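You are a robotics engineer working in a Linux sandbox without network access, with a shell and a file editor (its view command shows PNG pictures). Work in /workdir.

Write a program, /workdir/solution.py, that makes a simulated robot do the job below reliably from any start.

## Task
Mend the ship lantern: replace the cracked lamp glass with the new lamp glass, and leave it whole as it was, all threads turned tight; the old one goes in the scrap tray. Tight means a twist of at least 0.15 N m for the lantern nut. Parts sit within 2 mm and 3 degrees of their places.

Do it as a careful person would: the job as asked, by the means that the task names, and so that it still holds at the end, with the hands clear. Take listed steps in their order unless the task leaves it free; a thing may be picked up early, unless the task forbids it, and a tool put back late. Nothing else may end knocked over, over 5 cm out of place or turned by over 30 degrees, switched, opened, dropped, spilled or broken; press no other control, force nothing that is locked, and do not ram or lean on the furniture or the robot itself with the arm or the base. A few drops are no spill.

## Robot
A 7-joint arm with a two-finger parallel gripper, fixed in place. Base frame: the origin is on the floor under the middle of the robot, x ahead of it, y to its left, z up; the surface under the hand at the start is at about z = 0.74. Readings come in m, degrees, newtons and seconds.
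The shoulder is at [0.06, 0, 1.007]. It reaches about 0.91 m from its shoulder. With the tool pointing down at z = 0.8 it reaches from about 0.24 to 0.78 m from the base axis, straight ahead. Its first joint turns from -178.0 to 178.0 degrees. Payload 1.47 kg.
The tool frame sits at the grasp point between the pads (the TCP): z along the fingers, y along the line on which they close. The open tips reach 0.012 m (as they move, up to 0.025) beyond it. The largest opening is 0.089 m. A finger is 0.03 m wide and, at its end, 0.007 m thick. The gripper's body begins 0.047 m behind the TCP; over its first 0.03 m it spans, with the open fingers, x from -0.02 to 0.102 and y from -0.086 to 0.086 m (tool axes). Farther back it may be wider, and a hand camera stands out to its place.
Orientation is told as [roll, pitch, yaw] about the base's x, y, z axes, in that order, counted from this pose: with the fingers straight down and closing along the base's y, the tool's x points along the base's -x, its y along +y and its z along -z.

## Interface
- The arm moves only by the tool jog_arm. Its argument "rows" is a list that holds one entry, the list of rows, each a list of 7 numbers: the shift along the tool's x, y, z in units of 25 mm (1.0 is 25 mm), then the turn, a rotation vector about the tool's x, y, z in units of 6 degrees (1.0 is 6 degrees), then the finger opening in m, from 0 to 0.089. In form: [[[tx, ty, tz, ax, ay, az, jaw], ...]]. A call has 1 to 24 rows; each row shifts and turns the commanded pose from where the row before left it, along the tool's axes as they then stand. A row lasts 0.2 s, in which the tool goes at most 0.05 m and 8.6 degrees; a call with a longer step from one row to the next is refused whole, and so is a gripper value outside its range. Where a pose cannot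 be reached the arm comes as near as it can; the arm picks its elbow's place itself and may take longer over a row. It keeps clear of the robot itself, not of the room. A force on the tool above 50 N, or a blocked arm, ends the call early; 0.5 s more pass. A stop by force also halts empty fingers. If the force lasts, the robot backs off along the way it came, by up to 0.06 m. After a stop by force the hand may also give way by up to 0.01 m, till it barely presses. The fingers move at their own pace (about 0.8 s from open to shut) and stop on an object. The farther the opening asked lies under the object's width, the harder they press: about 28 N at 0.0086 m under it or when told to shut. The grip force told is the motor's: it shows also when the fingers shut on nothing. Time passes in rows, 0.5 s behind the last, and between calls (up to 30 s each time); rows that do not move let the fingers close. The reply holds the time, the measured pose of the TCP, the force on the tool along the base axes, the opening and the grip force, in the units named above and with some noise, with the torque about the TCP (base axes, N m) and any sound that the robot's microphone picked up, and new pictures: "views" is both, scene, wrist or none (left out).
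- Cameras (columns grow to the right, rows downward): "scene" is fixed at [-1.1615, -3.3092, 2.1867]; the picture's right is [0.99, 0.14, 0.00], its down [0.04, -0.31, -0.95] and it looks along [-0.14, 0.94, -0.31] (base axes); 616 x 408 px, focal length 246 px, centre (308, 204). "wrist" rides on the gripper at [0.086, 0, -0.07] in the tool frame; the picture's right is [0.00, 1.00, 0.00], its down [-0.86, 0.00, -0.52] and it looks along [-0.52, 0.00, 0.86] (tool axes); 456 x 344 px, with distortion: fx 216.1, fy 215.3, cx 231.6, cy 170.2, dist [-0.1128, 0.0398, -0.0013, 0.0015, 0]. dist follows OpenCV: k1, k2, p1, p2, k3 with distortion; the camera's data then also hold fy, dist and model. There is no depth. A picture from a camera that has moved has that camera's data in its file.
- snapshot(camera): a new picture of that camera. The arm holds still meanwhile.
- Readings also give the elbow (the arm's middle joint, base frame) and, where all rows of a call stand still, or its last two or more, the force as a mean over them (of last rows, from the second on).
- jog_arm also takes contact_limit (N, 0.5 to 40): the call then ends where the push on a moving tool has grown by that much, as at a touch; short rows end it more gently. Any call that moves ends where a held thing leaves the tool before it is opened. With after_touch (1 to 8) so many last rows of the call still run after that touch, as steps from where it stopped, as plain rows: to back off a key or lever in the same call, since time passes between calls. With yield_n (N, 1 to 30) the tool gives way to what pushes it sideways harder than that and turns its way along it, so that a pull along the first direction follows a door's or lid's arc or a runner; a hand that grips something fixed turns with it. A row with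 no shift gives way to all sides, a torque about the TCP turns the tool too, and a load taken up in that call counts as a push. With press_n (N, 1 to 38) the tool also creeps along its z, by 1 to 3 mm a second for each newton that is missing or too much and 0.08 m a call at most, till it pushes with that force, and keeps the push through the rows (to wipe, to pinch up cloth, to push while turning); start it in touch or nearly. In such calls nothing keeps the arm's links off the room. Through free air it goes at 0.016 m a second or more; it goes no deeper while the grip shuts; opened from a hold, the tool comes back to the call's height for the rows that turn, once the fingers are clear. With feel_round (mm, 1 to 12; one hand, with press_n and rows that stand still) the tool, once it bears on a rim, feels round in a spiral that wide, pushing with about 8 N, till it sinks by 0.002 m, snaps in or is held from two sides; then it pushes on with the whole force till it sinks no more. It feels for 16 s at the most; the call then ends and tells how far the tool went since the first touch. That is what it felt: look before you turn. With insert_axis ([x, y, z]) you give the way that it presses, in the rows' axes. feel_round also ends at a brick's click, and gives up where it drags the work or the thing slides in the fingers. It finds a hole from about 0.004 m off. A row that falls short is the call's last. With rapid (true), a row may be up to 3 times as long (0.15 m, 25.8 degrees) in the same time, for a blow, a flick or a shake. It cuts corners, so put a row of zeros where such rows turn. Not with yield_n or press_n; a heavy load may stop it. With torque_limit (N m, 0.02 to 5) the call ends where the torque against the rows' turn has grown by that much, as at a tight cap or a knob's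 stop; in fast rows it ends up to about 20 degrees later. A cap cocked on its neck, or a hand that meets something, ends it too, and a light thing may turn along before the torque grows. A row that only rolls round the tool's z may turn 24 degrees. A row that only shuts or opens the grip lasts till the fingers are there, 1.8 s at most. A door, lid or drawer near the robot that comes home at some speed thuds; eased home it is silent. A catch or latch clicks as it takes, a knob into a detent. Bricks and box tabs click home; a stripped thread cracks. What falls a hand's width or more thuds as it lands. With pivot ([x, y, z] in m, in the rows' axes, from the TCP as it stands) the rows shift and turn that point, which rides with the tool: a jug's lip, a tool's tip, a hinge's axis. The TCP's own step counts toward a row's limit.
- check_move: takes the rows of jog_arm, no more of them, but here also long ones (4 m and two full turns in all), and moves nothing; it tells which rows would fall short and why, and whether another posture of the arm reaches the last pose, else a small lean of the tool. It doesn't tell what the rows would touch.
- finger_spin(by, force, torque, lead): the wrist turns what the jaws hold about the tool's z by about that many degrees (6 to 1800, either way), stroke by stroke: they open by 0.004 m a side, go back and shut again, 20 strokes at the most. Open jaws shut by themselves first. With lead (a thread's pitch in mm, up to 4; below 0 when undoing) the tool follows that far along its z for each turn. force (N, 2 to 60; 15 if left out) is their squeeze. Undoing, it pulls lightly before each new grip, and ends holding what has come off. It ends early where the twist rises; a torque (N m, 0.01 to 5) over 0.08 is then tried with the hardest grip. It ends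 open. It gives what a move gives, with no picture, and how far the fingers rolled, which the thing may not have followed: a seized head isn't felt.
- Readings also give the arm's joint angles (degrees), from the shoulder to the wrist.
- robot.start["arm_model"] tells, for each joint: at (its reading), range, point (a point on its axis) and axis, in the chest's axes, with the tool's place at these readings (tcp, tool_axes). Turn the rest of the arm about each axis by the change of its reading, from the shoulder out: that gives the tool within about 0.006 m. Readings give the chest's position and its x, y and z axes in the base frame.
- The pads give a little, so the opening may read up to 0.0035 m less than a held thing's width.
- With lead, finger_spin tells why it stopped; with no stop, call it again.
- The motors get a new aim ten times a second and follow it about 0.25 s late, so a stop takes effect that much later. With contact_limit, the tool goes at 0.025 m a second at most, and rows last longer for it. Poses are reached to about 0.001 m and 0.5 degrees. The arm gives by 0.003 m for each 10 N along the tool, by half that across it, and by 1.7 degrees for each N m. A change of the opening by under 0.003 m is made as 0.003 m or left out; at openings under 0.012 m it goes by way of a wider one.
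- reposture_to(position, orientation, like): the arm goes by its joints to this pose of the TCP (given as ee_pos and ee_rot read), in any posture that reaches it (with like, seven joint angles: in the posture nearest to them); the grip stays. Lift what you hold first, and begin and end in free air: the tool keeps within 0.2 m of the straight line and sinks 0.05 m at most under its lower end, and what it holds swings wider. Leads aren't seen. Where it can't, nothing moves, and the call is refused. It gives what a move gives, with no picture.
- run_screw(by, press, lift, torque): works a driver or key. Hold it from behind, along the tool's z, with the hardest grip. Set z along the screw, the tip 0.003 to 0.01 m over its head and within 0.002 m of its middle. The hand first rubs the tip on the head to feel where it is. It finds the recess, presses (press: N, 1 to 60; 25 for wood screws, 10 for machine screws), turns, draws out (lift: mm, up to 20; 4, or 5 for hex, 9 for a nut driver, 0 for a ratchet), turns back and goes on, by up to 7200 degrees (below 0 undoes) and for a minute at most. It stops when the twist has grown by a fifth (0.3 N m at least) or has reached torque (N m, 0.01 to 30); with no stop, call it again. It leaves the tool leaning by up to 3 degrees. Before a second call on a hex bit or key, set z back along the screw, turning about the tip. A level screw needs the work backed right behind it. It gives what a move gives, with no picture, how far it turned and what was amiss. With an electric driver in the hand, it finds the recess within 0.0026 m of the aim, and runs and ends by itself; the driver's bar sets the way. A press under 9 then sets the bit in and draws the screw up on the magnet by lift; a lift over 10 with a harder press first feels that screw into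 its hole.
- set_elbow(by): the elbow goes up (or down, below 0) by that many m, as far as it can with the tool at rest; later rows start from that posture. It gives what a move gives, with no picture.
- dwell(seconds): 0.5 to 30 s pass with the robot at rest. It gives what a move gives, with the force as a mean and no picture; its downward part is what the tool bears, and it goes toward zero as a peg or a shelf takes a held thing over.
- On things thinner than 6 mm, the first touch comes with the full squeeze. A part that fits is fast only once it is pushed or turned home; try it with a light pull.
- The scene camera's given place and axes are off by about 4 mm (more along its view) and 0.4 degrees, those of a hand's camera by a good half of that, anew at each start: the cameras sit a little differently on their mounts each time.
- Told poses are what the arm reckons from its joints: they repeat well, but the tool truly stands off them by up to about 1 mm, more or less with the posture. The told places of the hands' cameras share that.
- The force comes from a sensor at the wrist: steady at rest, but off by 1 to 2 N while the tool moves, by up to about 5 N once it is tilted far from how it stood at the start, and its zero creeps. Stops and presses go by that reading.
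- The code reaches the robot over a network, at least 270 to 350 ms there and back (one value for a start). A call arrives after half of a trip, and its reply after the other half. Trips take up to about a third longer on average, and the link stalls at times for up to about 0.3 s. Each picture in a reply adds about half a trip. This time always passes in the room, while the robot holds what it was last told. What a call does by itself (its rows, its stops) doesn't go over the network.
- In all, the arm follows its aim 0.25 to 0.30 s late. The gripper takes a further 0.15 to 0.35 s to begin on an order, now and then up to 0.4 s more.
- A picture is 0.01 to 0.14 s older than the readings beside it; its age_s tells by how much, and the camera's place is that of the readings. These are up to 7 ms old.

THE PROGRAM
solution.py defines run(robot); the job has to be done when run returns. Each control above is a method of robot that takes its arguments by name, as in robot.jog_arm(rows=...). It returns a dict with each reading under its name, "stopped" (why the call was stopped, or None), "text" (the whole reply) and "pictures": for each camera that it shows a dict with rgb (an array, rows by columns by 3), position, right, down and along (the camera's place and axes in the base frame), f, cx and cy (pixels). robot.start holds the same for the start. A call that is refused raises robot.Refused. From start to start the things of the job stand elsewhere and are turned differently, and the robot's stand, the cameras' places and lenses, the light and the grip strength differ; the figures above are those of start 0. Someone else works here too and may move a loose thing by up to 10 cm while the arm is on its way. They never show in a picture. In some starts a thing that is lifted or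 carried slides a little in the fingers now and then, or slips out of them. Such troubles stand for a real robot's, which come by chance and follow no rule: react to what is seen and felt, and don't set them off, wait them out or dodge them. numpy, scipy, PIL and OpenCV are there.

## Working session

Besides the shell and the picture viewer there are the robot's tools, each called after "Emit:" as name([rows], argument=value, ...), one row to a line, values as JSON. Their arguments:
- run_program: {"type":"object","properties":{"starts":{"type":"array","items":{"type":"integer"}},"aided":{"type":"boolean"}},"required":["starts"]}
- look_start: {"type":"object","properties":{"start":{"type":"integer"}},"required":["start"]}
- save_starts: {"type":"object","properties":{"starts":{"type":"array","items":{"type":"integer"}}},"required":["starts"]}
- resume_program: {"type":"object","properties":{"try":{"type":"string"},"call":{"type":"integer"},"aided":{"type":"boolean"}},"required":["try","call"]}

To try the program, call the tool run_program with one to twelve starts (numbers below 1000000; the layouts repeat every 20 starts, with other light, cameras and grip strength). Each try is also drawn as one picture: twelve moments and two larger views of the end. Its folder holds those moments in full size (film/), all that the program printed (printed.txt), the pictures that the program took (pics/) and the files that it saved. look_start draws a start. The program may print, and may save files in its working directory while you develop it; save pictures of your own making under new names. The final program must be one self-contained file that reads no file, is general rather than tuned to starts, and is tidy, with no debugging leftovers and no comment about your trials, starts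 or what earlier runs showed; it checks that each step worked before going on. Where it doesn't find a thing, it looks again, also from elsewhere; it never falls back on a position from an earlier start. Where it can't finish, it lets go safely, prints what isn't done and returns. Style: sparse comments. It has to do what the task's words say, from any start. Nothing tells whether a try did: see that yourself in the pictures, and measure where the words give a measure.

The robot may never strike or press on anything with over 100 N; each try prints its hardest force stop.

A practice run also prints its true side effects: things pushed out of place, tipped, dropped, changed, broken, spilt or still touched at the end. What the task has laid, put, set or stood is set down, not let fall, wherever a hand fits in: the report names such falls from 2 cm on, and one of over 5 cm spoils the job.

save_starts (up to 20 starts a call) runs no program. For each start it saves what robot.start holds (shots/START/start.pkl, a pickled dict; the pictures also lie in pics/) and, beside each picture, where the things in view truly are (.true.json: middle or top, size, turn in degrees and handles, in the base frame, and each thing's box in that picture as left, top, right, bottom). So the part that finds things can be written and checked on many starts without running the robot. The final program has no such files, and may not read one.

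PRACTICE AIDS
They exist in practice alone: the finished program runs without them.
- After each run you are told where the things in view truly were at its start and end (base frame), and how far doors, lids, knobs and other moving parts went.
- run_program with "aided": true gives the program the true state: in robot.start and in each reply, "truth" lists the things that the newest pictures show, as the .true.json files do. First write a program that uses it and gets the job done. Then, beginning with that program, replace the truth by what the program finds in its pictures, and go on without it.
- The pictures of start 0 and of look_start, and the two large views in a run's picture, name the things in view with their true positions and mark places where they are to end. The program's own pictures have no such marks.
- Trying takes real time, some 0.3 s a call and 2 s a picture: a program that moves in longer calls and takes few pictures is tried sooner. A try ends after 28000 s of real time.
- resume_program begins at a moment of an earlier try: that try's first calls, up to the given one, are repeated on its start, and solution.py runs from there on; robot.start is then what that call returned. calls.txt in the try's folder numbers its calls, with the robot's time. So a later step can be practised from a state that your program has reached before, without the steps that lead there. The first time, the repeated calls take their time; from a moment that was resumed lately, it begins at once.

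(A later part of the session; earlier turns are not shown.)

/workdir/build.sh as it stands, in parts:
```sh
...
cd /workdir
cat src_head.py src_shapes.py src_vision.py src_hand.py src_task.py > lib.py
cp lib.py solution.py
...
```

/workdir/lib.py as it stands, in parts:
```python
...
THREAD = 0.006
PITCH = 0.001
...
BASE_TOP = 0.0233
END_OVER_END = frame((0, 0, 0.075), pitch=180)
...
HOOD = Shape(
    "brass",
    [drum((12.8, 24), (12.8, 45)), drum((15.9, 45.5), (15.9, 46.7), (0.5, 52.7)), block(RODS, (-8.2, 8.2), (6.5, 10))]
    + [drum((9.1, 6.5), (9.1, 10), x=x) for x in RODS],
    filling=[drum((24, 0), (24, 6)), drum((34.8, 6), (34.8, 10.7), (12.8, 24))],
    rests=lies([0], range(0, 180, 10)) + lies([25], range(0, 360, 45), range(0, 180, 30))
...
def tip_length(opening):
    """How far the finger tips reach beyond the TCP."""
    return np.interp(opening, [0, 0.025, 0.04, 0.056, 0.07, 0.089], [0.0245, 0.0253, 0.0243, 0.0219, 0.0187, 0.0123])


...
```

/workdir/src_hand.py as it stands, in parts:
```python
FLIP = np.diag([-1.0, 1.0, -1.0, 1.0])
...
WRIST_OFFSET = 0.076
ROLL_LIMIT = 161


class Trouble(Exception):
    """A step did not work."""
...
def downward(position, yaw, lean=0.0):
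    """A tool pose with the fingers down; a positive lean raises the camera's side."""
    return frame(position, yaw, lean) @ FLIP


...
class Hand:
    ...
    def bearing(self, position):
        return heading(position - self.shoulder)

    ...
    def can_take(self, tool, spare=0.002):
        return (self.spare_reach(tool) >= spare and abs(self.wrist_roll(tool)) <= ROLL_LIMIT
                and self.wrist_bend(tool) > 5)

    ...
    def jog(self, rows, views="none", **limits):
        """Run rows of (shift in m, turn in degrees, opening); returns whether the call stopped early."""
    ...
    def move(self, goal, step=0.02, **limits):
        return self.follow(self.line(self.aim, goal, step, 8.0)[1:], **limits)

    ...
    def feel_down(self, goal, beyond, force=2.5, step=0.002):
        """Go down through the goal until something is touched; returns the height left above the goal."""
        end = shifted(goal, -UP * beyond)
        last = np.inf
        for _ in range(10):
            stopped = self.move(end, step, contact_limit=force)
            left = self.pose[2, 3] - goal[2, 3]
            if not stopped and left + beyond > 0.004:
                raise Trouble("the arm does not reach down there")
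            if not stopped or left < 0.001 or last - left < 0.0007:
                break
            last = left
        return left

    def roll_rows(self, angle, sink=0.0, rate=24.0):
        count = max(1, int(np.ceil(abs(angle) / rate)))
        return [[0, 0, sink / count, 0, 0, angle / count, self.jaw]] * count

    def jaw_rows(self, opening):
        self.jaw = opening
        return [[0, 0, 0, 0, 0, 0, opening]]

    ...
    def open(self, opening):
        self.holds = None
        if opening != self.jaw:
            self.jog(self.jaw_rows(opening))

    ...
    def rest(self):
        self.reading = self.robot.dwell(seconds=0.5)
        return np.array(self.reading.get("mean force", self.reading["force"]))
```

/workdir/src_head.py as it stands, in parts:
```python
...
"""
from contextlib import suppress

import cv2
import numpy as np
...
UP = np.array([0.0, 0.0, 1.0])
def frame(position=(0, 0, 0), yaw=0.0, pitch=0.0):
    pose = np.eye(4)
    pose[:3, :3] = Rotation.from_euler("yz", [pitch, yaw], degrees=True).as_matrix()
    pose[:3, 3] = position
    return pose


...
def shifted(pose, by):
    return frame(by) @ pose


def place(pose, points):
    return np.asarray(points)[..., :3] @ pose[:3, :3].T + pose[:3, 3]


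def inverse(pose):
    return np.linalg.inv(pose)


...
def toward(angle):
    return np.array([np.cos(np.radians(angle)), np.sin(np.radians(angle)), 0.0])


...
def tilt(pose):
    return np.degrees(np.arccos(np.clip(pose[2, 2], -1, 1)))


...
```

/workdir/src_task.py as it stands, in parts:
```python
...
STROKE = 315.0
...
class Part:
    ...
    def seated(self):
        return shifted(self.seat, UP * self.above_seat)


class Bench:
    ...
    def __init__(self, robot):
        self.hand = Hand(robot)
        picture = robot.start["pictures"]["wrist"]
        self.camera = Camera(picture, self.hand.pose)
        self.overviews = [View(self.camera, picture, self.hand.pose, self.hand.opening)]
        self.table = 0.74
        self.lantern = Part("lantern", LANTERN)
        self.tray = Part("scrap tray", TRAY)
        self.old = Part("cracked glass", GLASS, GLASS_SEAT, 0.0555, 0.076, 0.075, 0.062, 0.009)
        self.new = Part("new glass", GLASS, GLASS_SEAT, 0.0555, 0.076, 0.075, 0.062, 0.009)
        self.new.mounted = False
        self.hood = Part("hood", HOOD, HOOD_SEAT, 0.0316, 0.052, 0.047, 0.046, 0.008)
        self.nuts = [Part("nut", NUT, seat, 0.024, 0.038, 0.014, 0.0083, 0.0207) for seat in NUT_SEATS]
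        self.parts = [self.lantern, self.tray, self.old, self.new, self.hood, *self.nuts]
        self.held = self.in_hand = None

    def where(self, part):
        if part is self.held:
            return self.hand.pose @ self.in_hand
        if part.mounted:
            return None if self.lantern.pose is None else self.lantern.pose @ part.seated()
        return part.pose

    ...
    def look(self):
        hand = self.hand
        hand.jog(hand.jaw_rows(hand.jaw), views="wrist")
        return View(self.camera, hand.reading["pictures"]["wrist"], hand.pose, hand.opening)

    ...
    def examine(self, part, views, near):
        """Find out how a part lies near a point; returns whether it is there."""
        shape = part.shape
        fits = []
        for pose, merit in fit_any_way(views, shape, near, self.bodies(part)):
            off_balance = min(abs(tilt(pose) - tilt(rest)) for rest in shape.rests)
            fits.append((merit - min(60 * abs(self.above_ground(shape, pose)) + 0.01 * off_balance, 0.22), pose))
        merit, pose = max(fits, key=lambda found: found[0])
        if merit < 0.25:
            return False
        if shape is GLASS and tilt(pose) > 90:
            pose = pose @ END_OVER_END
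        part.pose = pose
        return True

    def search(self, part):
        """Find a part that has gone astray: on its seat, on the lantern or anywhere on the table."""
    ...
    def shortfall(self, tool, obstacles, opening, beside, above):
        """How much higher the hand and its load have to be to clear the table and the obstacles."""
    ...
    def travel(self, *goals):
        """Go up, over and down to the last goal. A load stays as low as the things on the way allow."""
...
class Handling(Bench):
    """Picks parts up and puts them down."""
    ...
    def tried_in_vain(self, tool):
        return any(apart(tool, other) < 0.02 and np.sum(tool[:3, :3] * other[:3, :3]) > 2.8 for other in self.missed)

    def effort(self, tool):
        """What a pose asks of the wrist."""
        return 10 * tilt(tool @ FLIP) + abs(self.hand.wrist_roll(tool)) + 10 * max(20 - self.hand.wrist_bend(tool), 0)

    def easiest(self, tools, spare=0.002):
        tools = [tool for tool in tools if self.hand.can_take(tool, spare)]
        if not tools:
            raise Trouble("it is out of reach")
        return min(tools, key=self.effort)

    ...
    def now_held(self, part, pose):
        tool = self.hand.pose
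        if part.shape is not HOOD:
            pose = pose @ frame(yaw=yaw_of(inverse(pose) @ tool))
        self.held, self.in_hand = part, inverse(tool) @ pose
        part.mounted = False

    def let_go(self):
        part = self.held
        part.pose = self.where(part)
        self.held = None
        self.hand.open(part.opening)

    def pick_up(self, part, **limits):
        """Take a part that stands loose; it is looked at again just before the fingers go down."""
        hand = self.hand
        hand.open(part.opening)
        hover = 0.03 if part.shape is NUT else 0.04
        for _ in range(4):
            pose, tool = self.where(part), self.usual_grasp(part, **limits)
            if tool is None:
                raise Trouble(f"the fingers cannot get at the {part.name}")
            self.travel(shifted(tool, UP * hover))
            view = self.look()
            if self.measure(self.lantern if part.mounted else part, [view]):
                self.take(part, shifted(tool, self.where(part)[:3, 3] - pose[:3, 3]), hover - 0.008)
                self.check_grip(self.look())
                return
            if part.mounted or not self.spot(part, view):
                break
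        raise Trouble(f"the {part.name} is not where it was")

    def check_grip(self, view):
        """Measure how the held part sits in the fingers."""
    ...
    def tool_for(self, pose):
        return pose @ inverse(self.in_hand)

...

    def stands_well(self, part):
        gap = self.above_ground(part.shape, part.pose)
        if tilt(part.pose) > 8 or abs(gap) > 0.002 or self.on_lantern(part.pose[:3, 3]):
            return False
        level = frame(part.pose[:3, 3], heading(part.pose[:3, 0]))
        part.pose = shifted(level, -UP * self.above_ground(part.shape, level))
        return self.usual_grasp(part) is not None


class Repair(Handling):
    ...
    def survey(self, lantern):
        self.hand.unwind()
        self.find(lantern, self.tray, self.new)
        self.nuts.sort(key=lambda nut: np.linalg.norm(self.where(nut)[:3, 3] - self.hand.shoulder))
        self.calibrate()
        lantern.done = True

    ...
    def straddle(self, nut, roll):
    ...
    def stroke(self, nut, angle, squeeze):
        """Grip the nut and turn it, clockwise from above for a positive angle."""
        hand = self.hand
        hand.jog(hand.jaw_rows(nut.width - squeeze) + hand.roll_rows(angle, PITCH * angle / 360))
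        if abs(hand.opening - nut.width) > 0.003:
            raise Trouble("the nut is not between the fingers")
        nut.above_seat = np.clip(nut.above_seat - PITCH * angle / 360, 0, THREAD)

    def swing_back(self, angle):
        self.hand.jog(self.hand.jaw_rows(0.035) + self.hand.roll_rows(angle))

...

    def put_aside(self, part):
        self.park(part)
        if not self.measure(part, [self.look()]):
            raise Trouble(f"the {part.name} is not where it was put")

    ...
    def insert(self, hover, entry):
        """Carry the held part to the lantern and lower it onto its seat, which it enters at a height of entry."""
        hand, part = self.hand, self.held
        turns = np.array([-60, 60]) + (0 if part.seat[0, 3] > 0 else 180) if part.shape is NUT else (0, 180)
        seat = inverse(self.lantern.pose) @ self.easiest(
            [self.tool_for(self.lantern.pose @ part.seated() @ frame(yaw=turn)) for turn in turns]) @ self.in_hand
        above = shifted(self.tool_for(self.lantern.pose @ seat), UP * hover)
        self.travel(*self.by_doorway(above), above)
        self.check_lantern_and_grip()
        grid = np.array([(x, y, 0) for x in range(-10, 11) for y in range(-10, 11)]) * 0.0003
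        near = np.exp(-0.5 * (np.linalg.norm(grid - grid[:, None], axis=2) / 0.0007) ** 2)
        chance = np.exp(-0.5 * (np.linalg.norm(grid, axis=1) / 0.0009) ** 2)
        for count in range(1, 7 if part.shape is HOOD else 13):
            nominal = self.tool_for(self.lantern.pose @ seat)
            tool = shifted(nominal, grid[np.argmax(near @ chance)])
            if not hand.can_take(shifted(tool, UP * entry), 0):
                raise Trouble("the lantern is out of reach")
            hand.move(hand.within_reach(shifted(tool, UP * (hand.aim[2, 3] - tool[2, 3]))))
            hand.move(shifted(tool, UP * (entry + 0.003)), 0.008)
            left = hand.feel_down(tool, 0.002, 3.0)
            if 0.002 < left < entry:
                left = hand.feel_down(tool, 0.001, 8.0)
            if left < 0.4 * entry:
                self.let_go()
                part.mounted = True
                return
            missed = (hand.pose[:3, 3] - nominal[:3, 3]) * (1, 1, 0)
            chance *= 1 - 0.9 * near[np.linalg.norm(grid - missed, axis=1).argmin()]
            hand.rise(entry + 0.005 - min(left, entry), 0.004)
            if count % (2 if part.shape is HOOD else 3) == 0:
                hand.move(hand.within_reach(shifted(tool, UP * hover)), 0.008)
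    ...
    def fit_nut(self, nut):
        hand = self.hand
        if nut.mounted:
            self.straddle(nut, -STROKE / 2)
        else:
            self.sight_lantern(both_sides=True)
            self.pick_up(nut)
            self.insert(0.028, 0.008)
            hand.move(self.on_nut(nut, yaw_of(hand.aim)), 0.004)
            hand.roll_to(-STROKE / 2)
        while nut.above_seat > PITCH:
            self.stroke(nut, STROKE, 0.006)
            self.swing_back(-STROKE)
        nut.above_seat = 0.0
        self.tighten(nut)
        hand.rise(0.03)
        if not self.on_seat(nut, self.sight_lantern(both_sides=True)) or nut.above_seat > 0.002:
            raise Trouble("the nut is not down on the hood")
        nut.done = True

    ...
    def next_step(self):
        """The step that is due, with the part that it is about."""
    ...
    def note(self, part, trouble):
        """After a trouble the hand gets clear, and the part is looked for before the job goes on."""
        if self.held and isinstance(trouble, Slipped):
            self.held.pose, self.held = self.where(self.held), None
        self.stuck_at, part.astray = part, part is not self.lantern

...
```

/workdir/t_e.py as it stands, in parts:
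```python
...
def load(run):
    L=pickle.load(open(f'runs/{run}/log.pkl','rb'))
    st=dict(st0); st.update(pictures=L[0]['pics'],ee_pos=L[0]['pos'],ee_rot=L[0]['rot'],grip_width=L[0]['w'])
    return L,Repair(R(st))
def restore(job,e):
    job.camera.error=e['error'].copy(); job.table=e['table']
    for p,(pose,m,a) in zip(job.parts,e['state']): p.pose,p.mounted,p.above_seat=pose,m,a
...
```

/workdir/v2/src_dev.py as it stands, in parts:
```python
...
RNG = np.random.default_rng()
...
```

View /workdir/my/a.png

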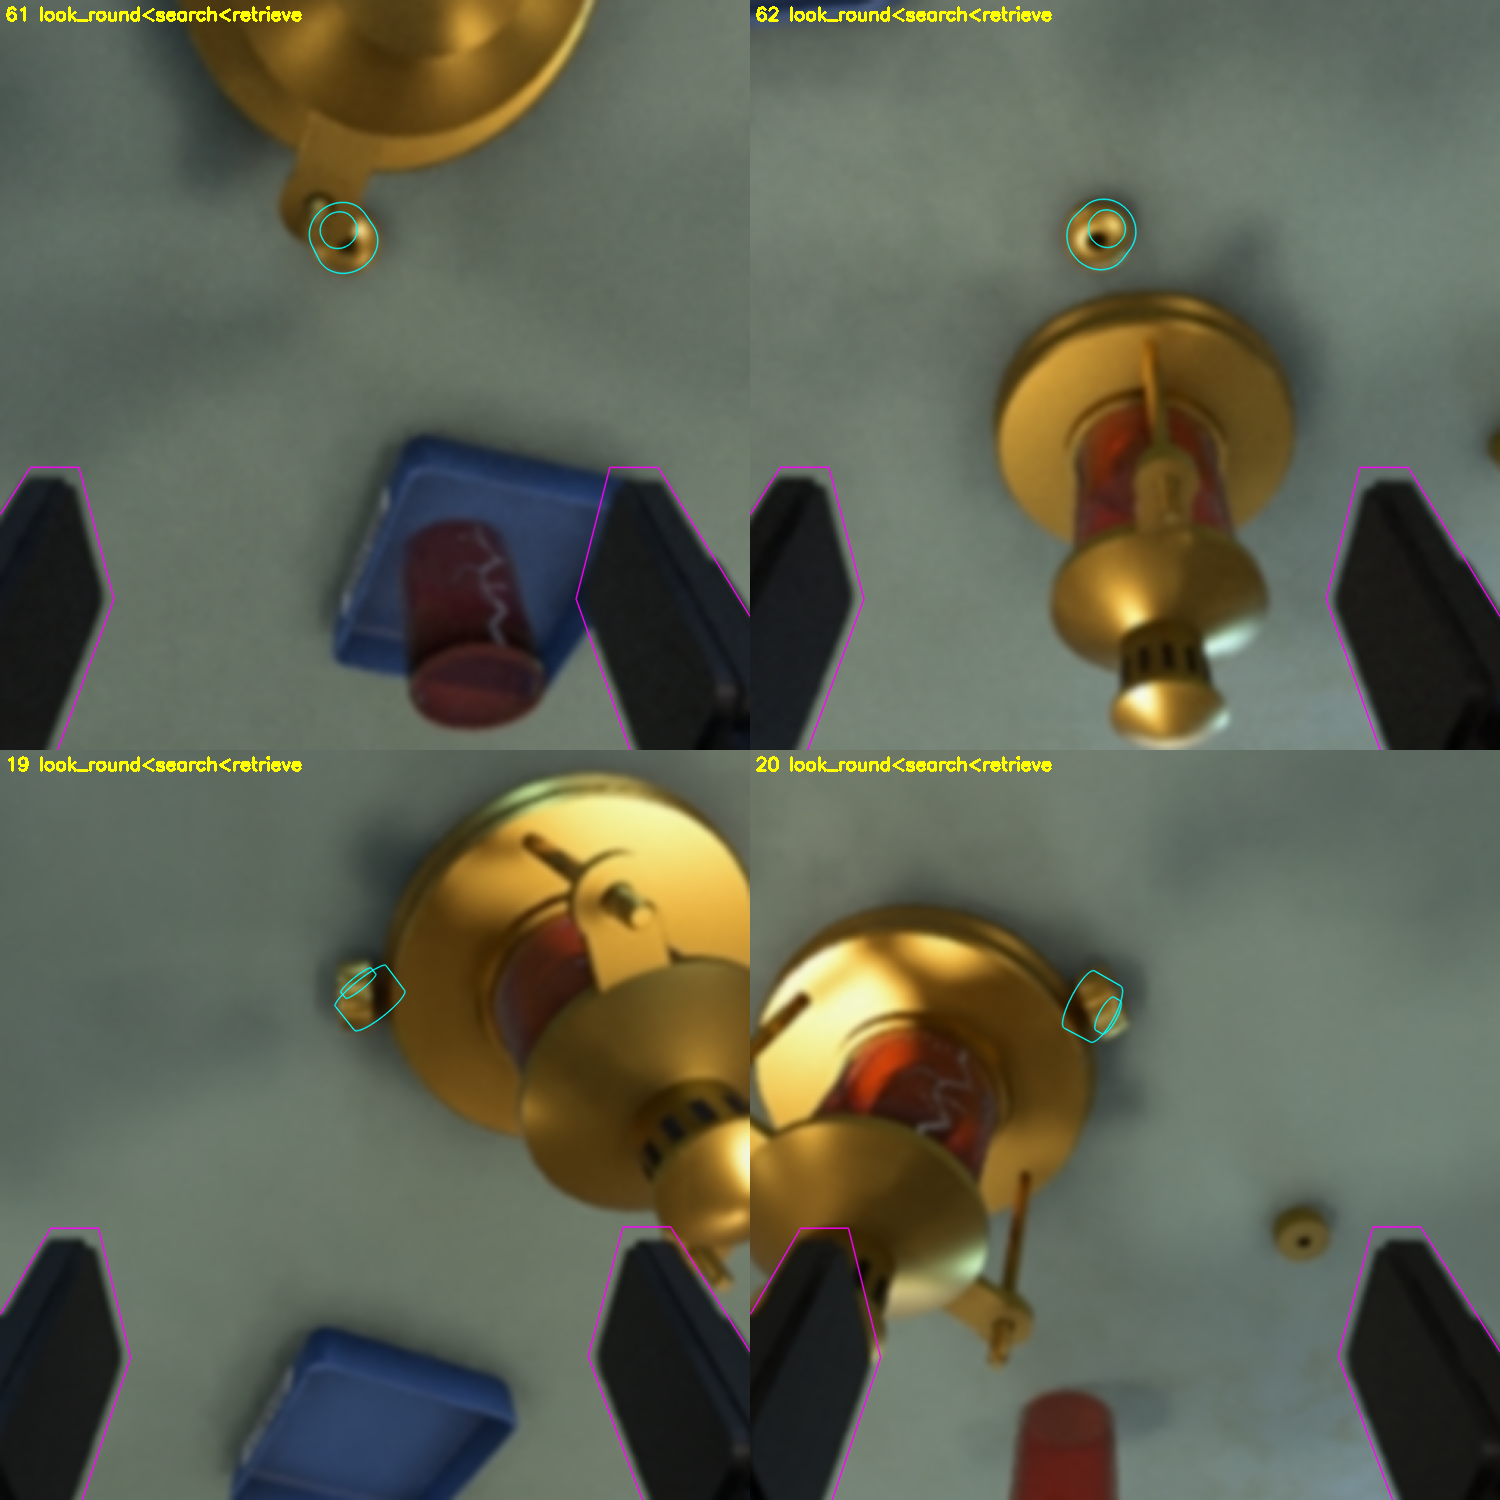

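```bash
cd /workdir && python3 - <<'EOF'
def sub(f,*pairs):
    s=open(f).read()
    for a,b in pairs:
        assert s.count(a)==1,(f,a,s.count(a)); s=s.replace(a,b)
    open(f,'w').write(s)
sub('src_hand.py',
 ('if not stopped and left + beyond > 0.004:','if not stopped and left + beyond > 0.004 + GIVE * force:'),
 ('ROLL_LIMIT = 161\n','ROLL_LIMIT = 161\nGIVE = 0.0003\n'))
s=open('src_task.py').read()
a=s.index('    def swing_back(self, angle):'); b=s.index('    def put_aside(self, part):')
s=s[:a]+'''    def swing_back(self, nut, angle):
        self.hand.jog(self.hand.jaw_rows(nut.opening) + self.hand.roll_rows(angle))

    def unscrew(self, nut):
        """Run the nut up its thread; from the last stroke on, a short pull tells whether it is off."""
        hand = self.hand
        self.straddle(nut, STROKE / 2)
        rise, squeeze = PITCH * STROKE / 360, 0.011
        while nut.above_seat + rise < THREAD:
            self.stroke(nut, -STROKE, squeeze)
            self.swing_back(nut, STROKE)
            squeeze = 0.006
        empty = hand.rest()
        for _ in range(6):
            self.stroke(nut, -STROKE, 0.011)
            hand.rise(0.003, 0.0015)
            if (empty - hand.rest())[2] < 2.0:
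                hand.holds = nut.width
                self.now_held(nut, shifted(self.where(nut), UP * 0.003))
                return
            hand.rise(-0.003 - rise)
            self.swing_back(nut, STROKE)
        raise Trouble("the nut does not come off")

'''+s[b:]
open('src_task.py','w').write(s)
sub('src_task.py',
 ('self.swing_back(-STROKE)','self.swing_back(nut, -STROKE)'),
 ('0.024, 0.038, 0.014','0.024, 0.035, 0.014'),
 ('if left < 0.4 * entry:','if left < entry / 2:'),
 ('''            pose = pose @ END_OVER_END
        part.pose = pose
''','''            pose = pose @ END_OVER_END
        if shape is HOOD and pose[:3, 0] @ part.pose[:3, 0] < 0:
            pose = pose @ frame(yaw=180)
        part.pose = pose
'''),
 ('''        seat = inverse(self.lantern.pose) @ self.easiest(
            [self.tool_for(self.lantern.pose @ part.seated() @ frame(yaw=turn)) for turn in turns]) @ self.in_hand
''','''        tools = [self.tool_for(self.lantern.pose @ part.seated() @ frame(yaw=turn)) for turn in turns]
        as_before = part.shape is HOOD and hand.can_take(tools[0], 0.01)
        seat = inverse(self.lantern.pose) @ (tools[0] if as_before else self.easiest(tools)) @ self.in_hand
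'''),
 ('''        if tool is None:
            raise Trouble(f"the fingers cannot get at the {part.name}")
        part.pose = min(''','''        if tool is None:
            self.drag(part)
            raise Trouble(f"the fingers could not get at the {part.name}")
        part.pose = min('''),
 ('''    def stands_well(self, part):
''','''    def drag(self, part):
        """Draw a part into the open, with the shut fingers pressed on its top."""
        hand, obstacles = self.hand, self.obstacles(part)
        heights = place(part.pose, part.shape.corners)[:, 2]
        top = place(part.pose, part.shape.middle) * (1, 1, 0) + UP * heights.max()
        walls = obstacles[obstacles[:, 2] > heights.min() + 0.008] - top

        def room(way):
            return sum(np.linalg.norm((walls - way * share)[:, :2], axis=1).min() for share in (0.2, 0.5, 1))

        def free(tool):
            return hand.can_take(shifted(tool, UP * 0.01)) and self.shortfall(tool, obstacles, 0, 0.003, 0.001) < 0

        ways = sorted((toward(angle) * 0.06 for angle in range(0, 360, 15)), key=room)[:-6:-1]
        tools = [downward(top, turn, lean) @ frame((side, 0, -tip_length(0)))
                 for turn in range(0, 360, 15) for lean in range(-40, 41, 10) for side in (0, -0.012, 0.012)]
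        tools.sort(key=lambda tool: self.effort(tool) + 300 * self.tried_in_vain(tool))
        for tool, way in product(filter(free, tools), ways):
            if free(shifted(tool, way / 2)) and free(shifted(tool, way)):
                self.missed.append(tool)
                hand.open(0.0)
                self.travel(shifted(tool, UP * 0.02))
                hand.feel_down(tool, 0.01)
                hand.move(shifted(hand.aim, way), 0.005, press_n=4)
                return

    def stands_well(self, part):
'''))
sub('src_head.py',('from contextlib import suppress\n','from contextlib import suppress\nfrom itertools import product\n'))
EOF
cat sc_tip.py; cat > sc_near.py <<'EOF'
_dr = Handling.drag
def _drag(self, part):
    n = self.hand.robot.n; _dr(self, part); print('DRAG', 'call %d lean %.0f' % (self.hand.robot.n, tilt(self.hand.pose @ FLIP)) if self.hand.robot.n > n else 'impossible')
Handling.drag = _drag
def SCENARIO(job):
    hand = job.hand
    job.survey(job.lantern)
    nut = job.nuts[0]
    job.unscrew(nut); hand.rise(0.013, 0.004); job.check_grip(job.look())
    for k in range(5):
        c = job.lantern.pose[:3, 3]
        a = RNG.uniform(-100, 100); r = RNG.uniform(0.066, 0.088)
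        spot = c + toward(hand.bearing(c) + 180 + a) * r
        tools = [downward(spot + UP * 0.05, y) for y in range(0, 360, 15)]
        obst = job.obstacles(); tools = [shifted(t, UP * max(0, job.shortfall(t, obst, 0.035, 0.006, 0.006))) for t in tools if hand.can_take(t, 0.02)]
        tool = min(tools, key=lambda t: t[2, 3])
        job.travel(tool); job.let_go(); nut.astray = True; job.stuck_at = nut
        print('--- drop a%.0f r%.0f z%.0f call %d' % (a, r * 1000, (tool[2, 3] - job.table - 0.029) * 1000, hand.robot.n))
        n = 0
        for _ in range(20):
            step, part = job.next_step()
            if step.__name__ not in ('get_clear', 'park', 'retrieve'): break
            try: step(part)
            except Trouble as t:
                print(t); job.note(part, t); n += 1
                if n > 3: print('FAILED'); return
        print('lantern', np.round(job.lantern.pose[:2, 3] - c[:2], 3), 'OK at', hand.reading['time'])
        try: job.pick_up(nut)
        except Trouble as t: print('pick', t); return
EOF
./build.sh dev sc_near.py; cat > t_drag.py <<'EOF'
import time
from t_e import *
class Go(Exception): pass
def trav(t): raise Go(t)
for run,i in (('022_start107',62),('022_start104',20),('021_start9',17)):
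    L,job=load(run); e=L[i]['examine']; restore(job,e); part=job.parts[e['me']]
    job.hand.open=lambda o:0; job.travel=trav
    def can():
        job.missed=[]
        try: job.drag(part); return '-'
        except Go as g: return int(round(tilt(g.args[0]@FLIP)))
    t=time.time(); print(run,can(),time.time()-t)
    c=job.lantern.pose[:3,3]
    for rad,z in ((0.047,BASE_TOP),(0.056,BASE_TOP),(0.078,0),(0.09,0),(0.10,0)):
        out=[]
        for a in range(0,360,30):
            part.pose=frame(c+toward(job.hand.bearing(c)+a)*rad+UP*z); out.append(can())
        print(rad,out)
EOF
python3 t_drag.py
```

```text
def _settle(job, part):
    job.stuck_at = None; part.astray = True; fails = 0
    for _ in range(9):
        if not (part.astray or job.held or job.stuck_at): break
        step, p = job.next_step()
        try: step(p)
        except Trouble as t:
            print('  trouble', t, 'call', job.hand.robot.n); job.note(p, t); fails += 1
            if fails > 2: break
    print('  SETTLED' if not part.astray else '  FAILED', part.name, job.hand.reading['time'])
    if part.astray: raise Trouble('scenario')
def _tip(job, part, flip=False):
    hand = job.hand
    for rounds in range(2 if flip else 1):
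        if rounds == 0: job.pick_up(part, leans=(-30, -25) if part.shape is not NUT else (-20,))
        else:
            job.search(part); c = place(part.pose, UP * part.grip)
            if abs(tilt(part.pose) - 90) > 20: return
            fake = part.pose @ frame(UP * 2 * part.grip, pitch=180); fake = fake @ frame(yaw=heading(fake[2, :3])); part.pose = fake
            tool = job.grasp(part, [fake], range(0, 360, 15), range(-100, 181, 10)); hand.open(part.opening)
            job.travel(shifted(tool, UP * 0.04)); job.take(part, tool, 0.04); job.park(part); return
        spot = job.free_spot(part); yaw = hand.bearing(spot) + 180 + RNG.uniform(-110, 110)
        tool = downward((0, 0, 0), yaw, 60)
        corners = np.concatenate([place(job.in_hand, part.shape.corners), *fingers(part.width), *GRIPPER_BODY])
        tool = shifted(tool, spot - (0, 0, place(tool, corners)[:, 2].min()))
        tool = shifted(tool, UP * max(0, job.shortfall(tool, job.obstacles(), part.opening, 0.01, 0.002) - job.may_slide() - 0.005))
        print('TIP', part.name, 'flip' * flip, 'call', hand.robot.n)
        job.travel(shifted(tool, UP * 0.035)); hand.feel_down(tool, 0); job.let_go(); hand.rise(0.06)
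def SCENARIO(job):
    job.survey(job.lantern); kind = RNG.choice(KINDS)
    if kind == 'glass':
        for _ in range(4): _tip(job, job.new); _settle(job, job.new)
    if kind == 'nut':
        job.remove_nut(job.nuts[0])
        for flip in (False, True, False): _tip(job, job.nuts[0], flip); _settle(job, job.nuts[0])
    if kind == 'hood':
        job.remove_nut(job.nuts[0]); job.remove_nut(job.nuts[1]); job.remove_hood(job.hood)
        for _ in range(2): _tip(job, job.hood); _settle(job, job.hood)
KINDS = ['nut', 'hood']
022_start107 10 0.4545400142669678
0.047 ['-', '-', '-', '-', 10, 10, 10, 10, '-', '-', '-', '-']
0.056 ['-', '-', '-', '-', 10, 10, 10, 10, '-', '-', '-', '-']
0.078 ['-', '-', 20, 10, 0, 0, 10, 10, 10, 10, '-', '-']
0.09 ['-', '-', 20, 10, 0, 0, 0, 0, 10, 10, '-', '-']
0.1 ['-', '-', 20, 0, 0, 0, 0, 0, 0, 0, '-', '-']
022_start104 0 0.5631065368652344
0.047 ['-', '-', '-', 10, '-', 20, 10, 10, 10, 10, '-', '-']
0.056 ['-', '-', '-', 10, '-', 20, 10, 10, 10, 10, '-', '-']
0.078 ['-', '-', 0, '-', 10, 10, 10, 0, 0, 10, 10, '-']
0.09 ['-', '-', '-', 0, 10, 0, 0, 0, 0, 0, 10, '-']
0.1 ['-', '-', 10, 0, 0, 0, 0, 0, 0, 0, 10, '-']
021_start9 10 0.4788782596588135
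0.047 ['-', '-', '-', '-', 10, 10, 10, 20, '-', '-', '-', '-']
0.056 ['-', '-', '-', 20, 10, 10, 10, 10, '-', '-', '-', '-']
0.078 ['-', '-', '-', 10, 10, 0, 10, 10, 10, 10, 20, '-']
0.09 ['-', '-', 20, 10, 0, 0, 0, 0, 10, 10, 20, '-']
0.1 ['-', '-', 20, 0, 0, 0, 0, 0, 0, 0, 10, '-']
```

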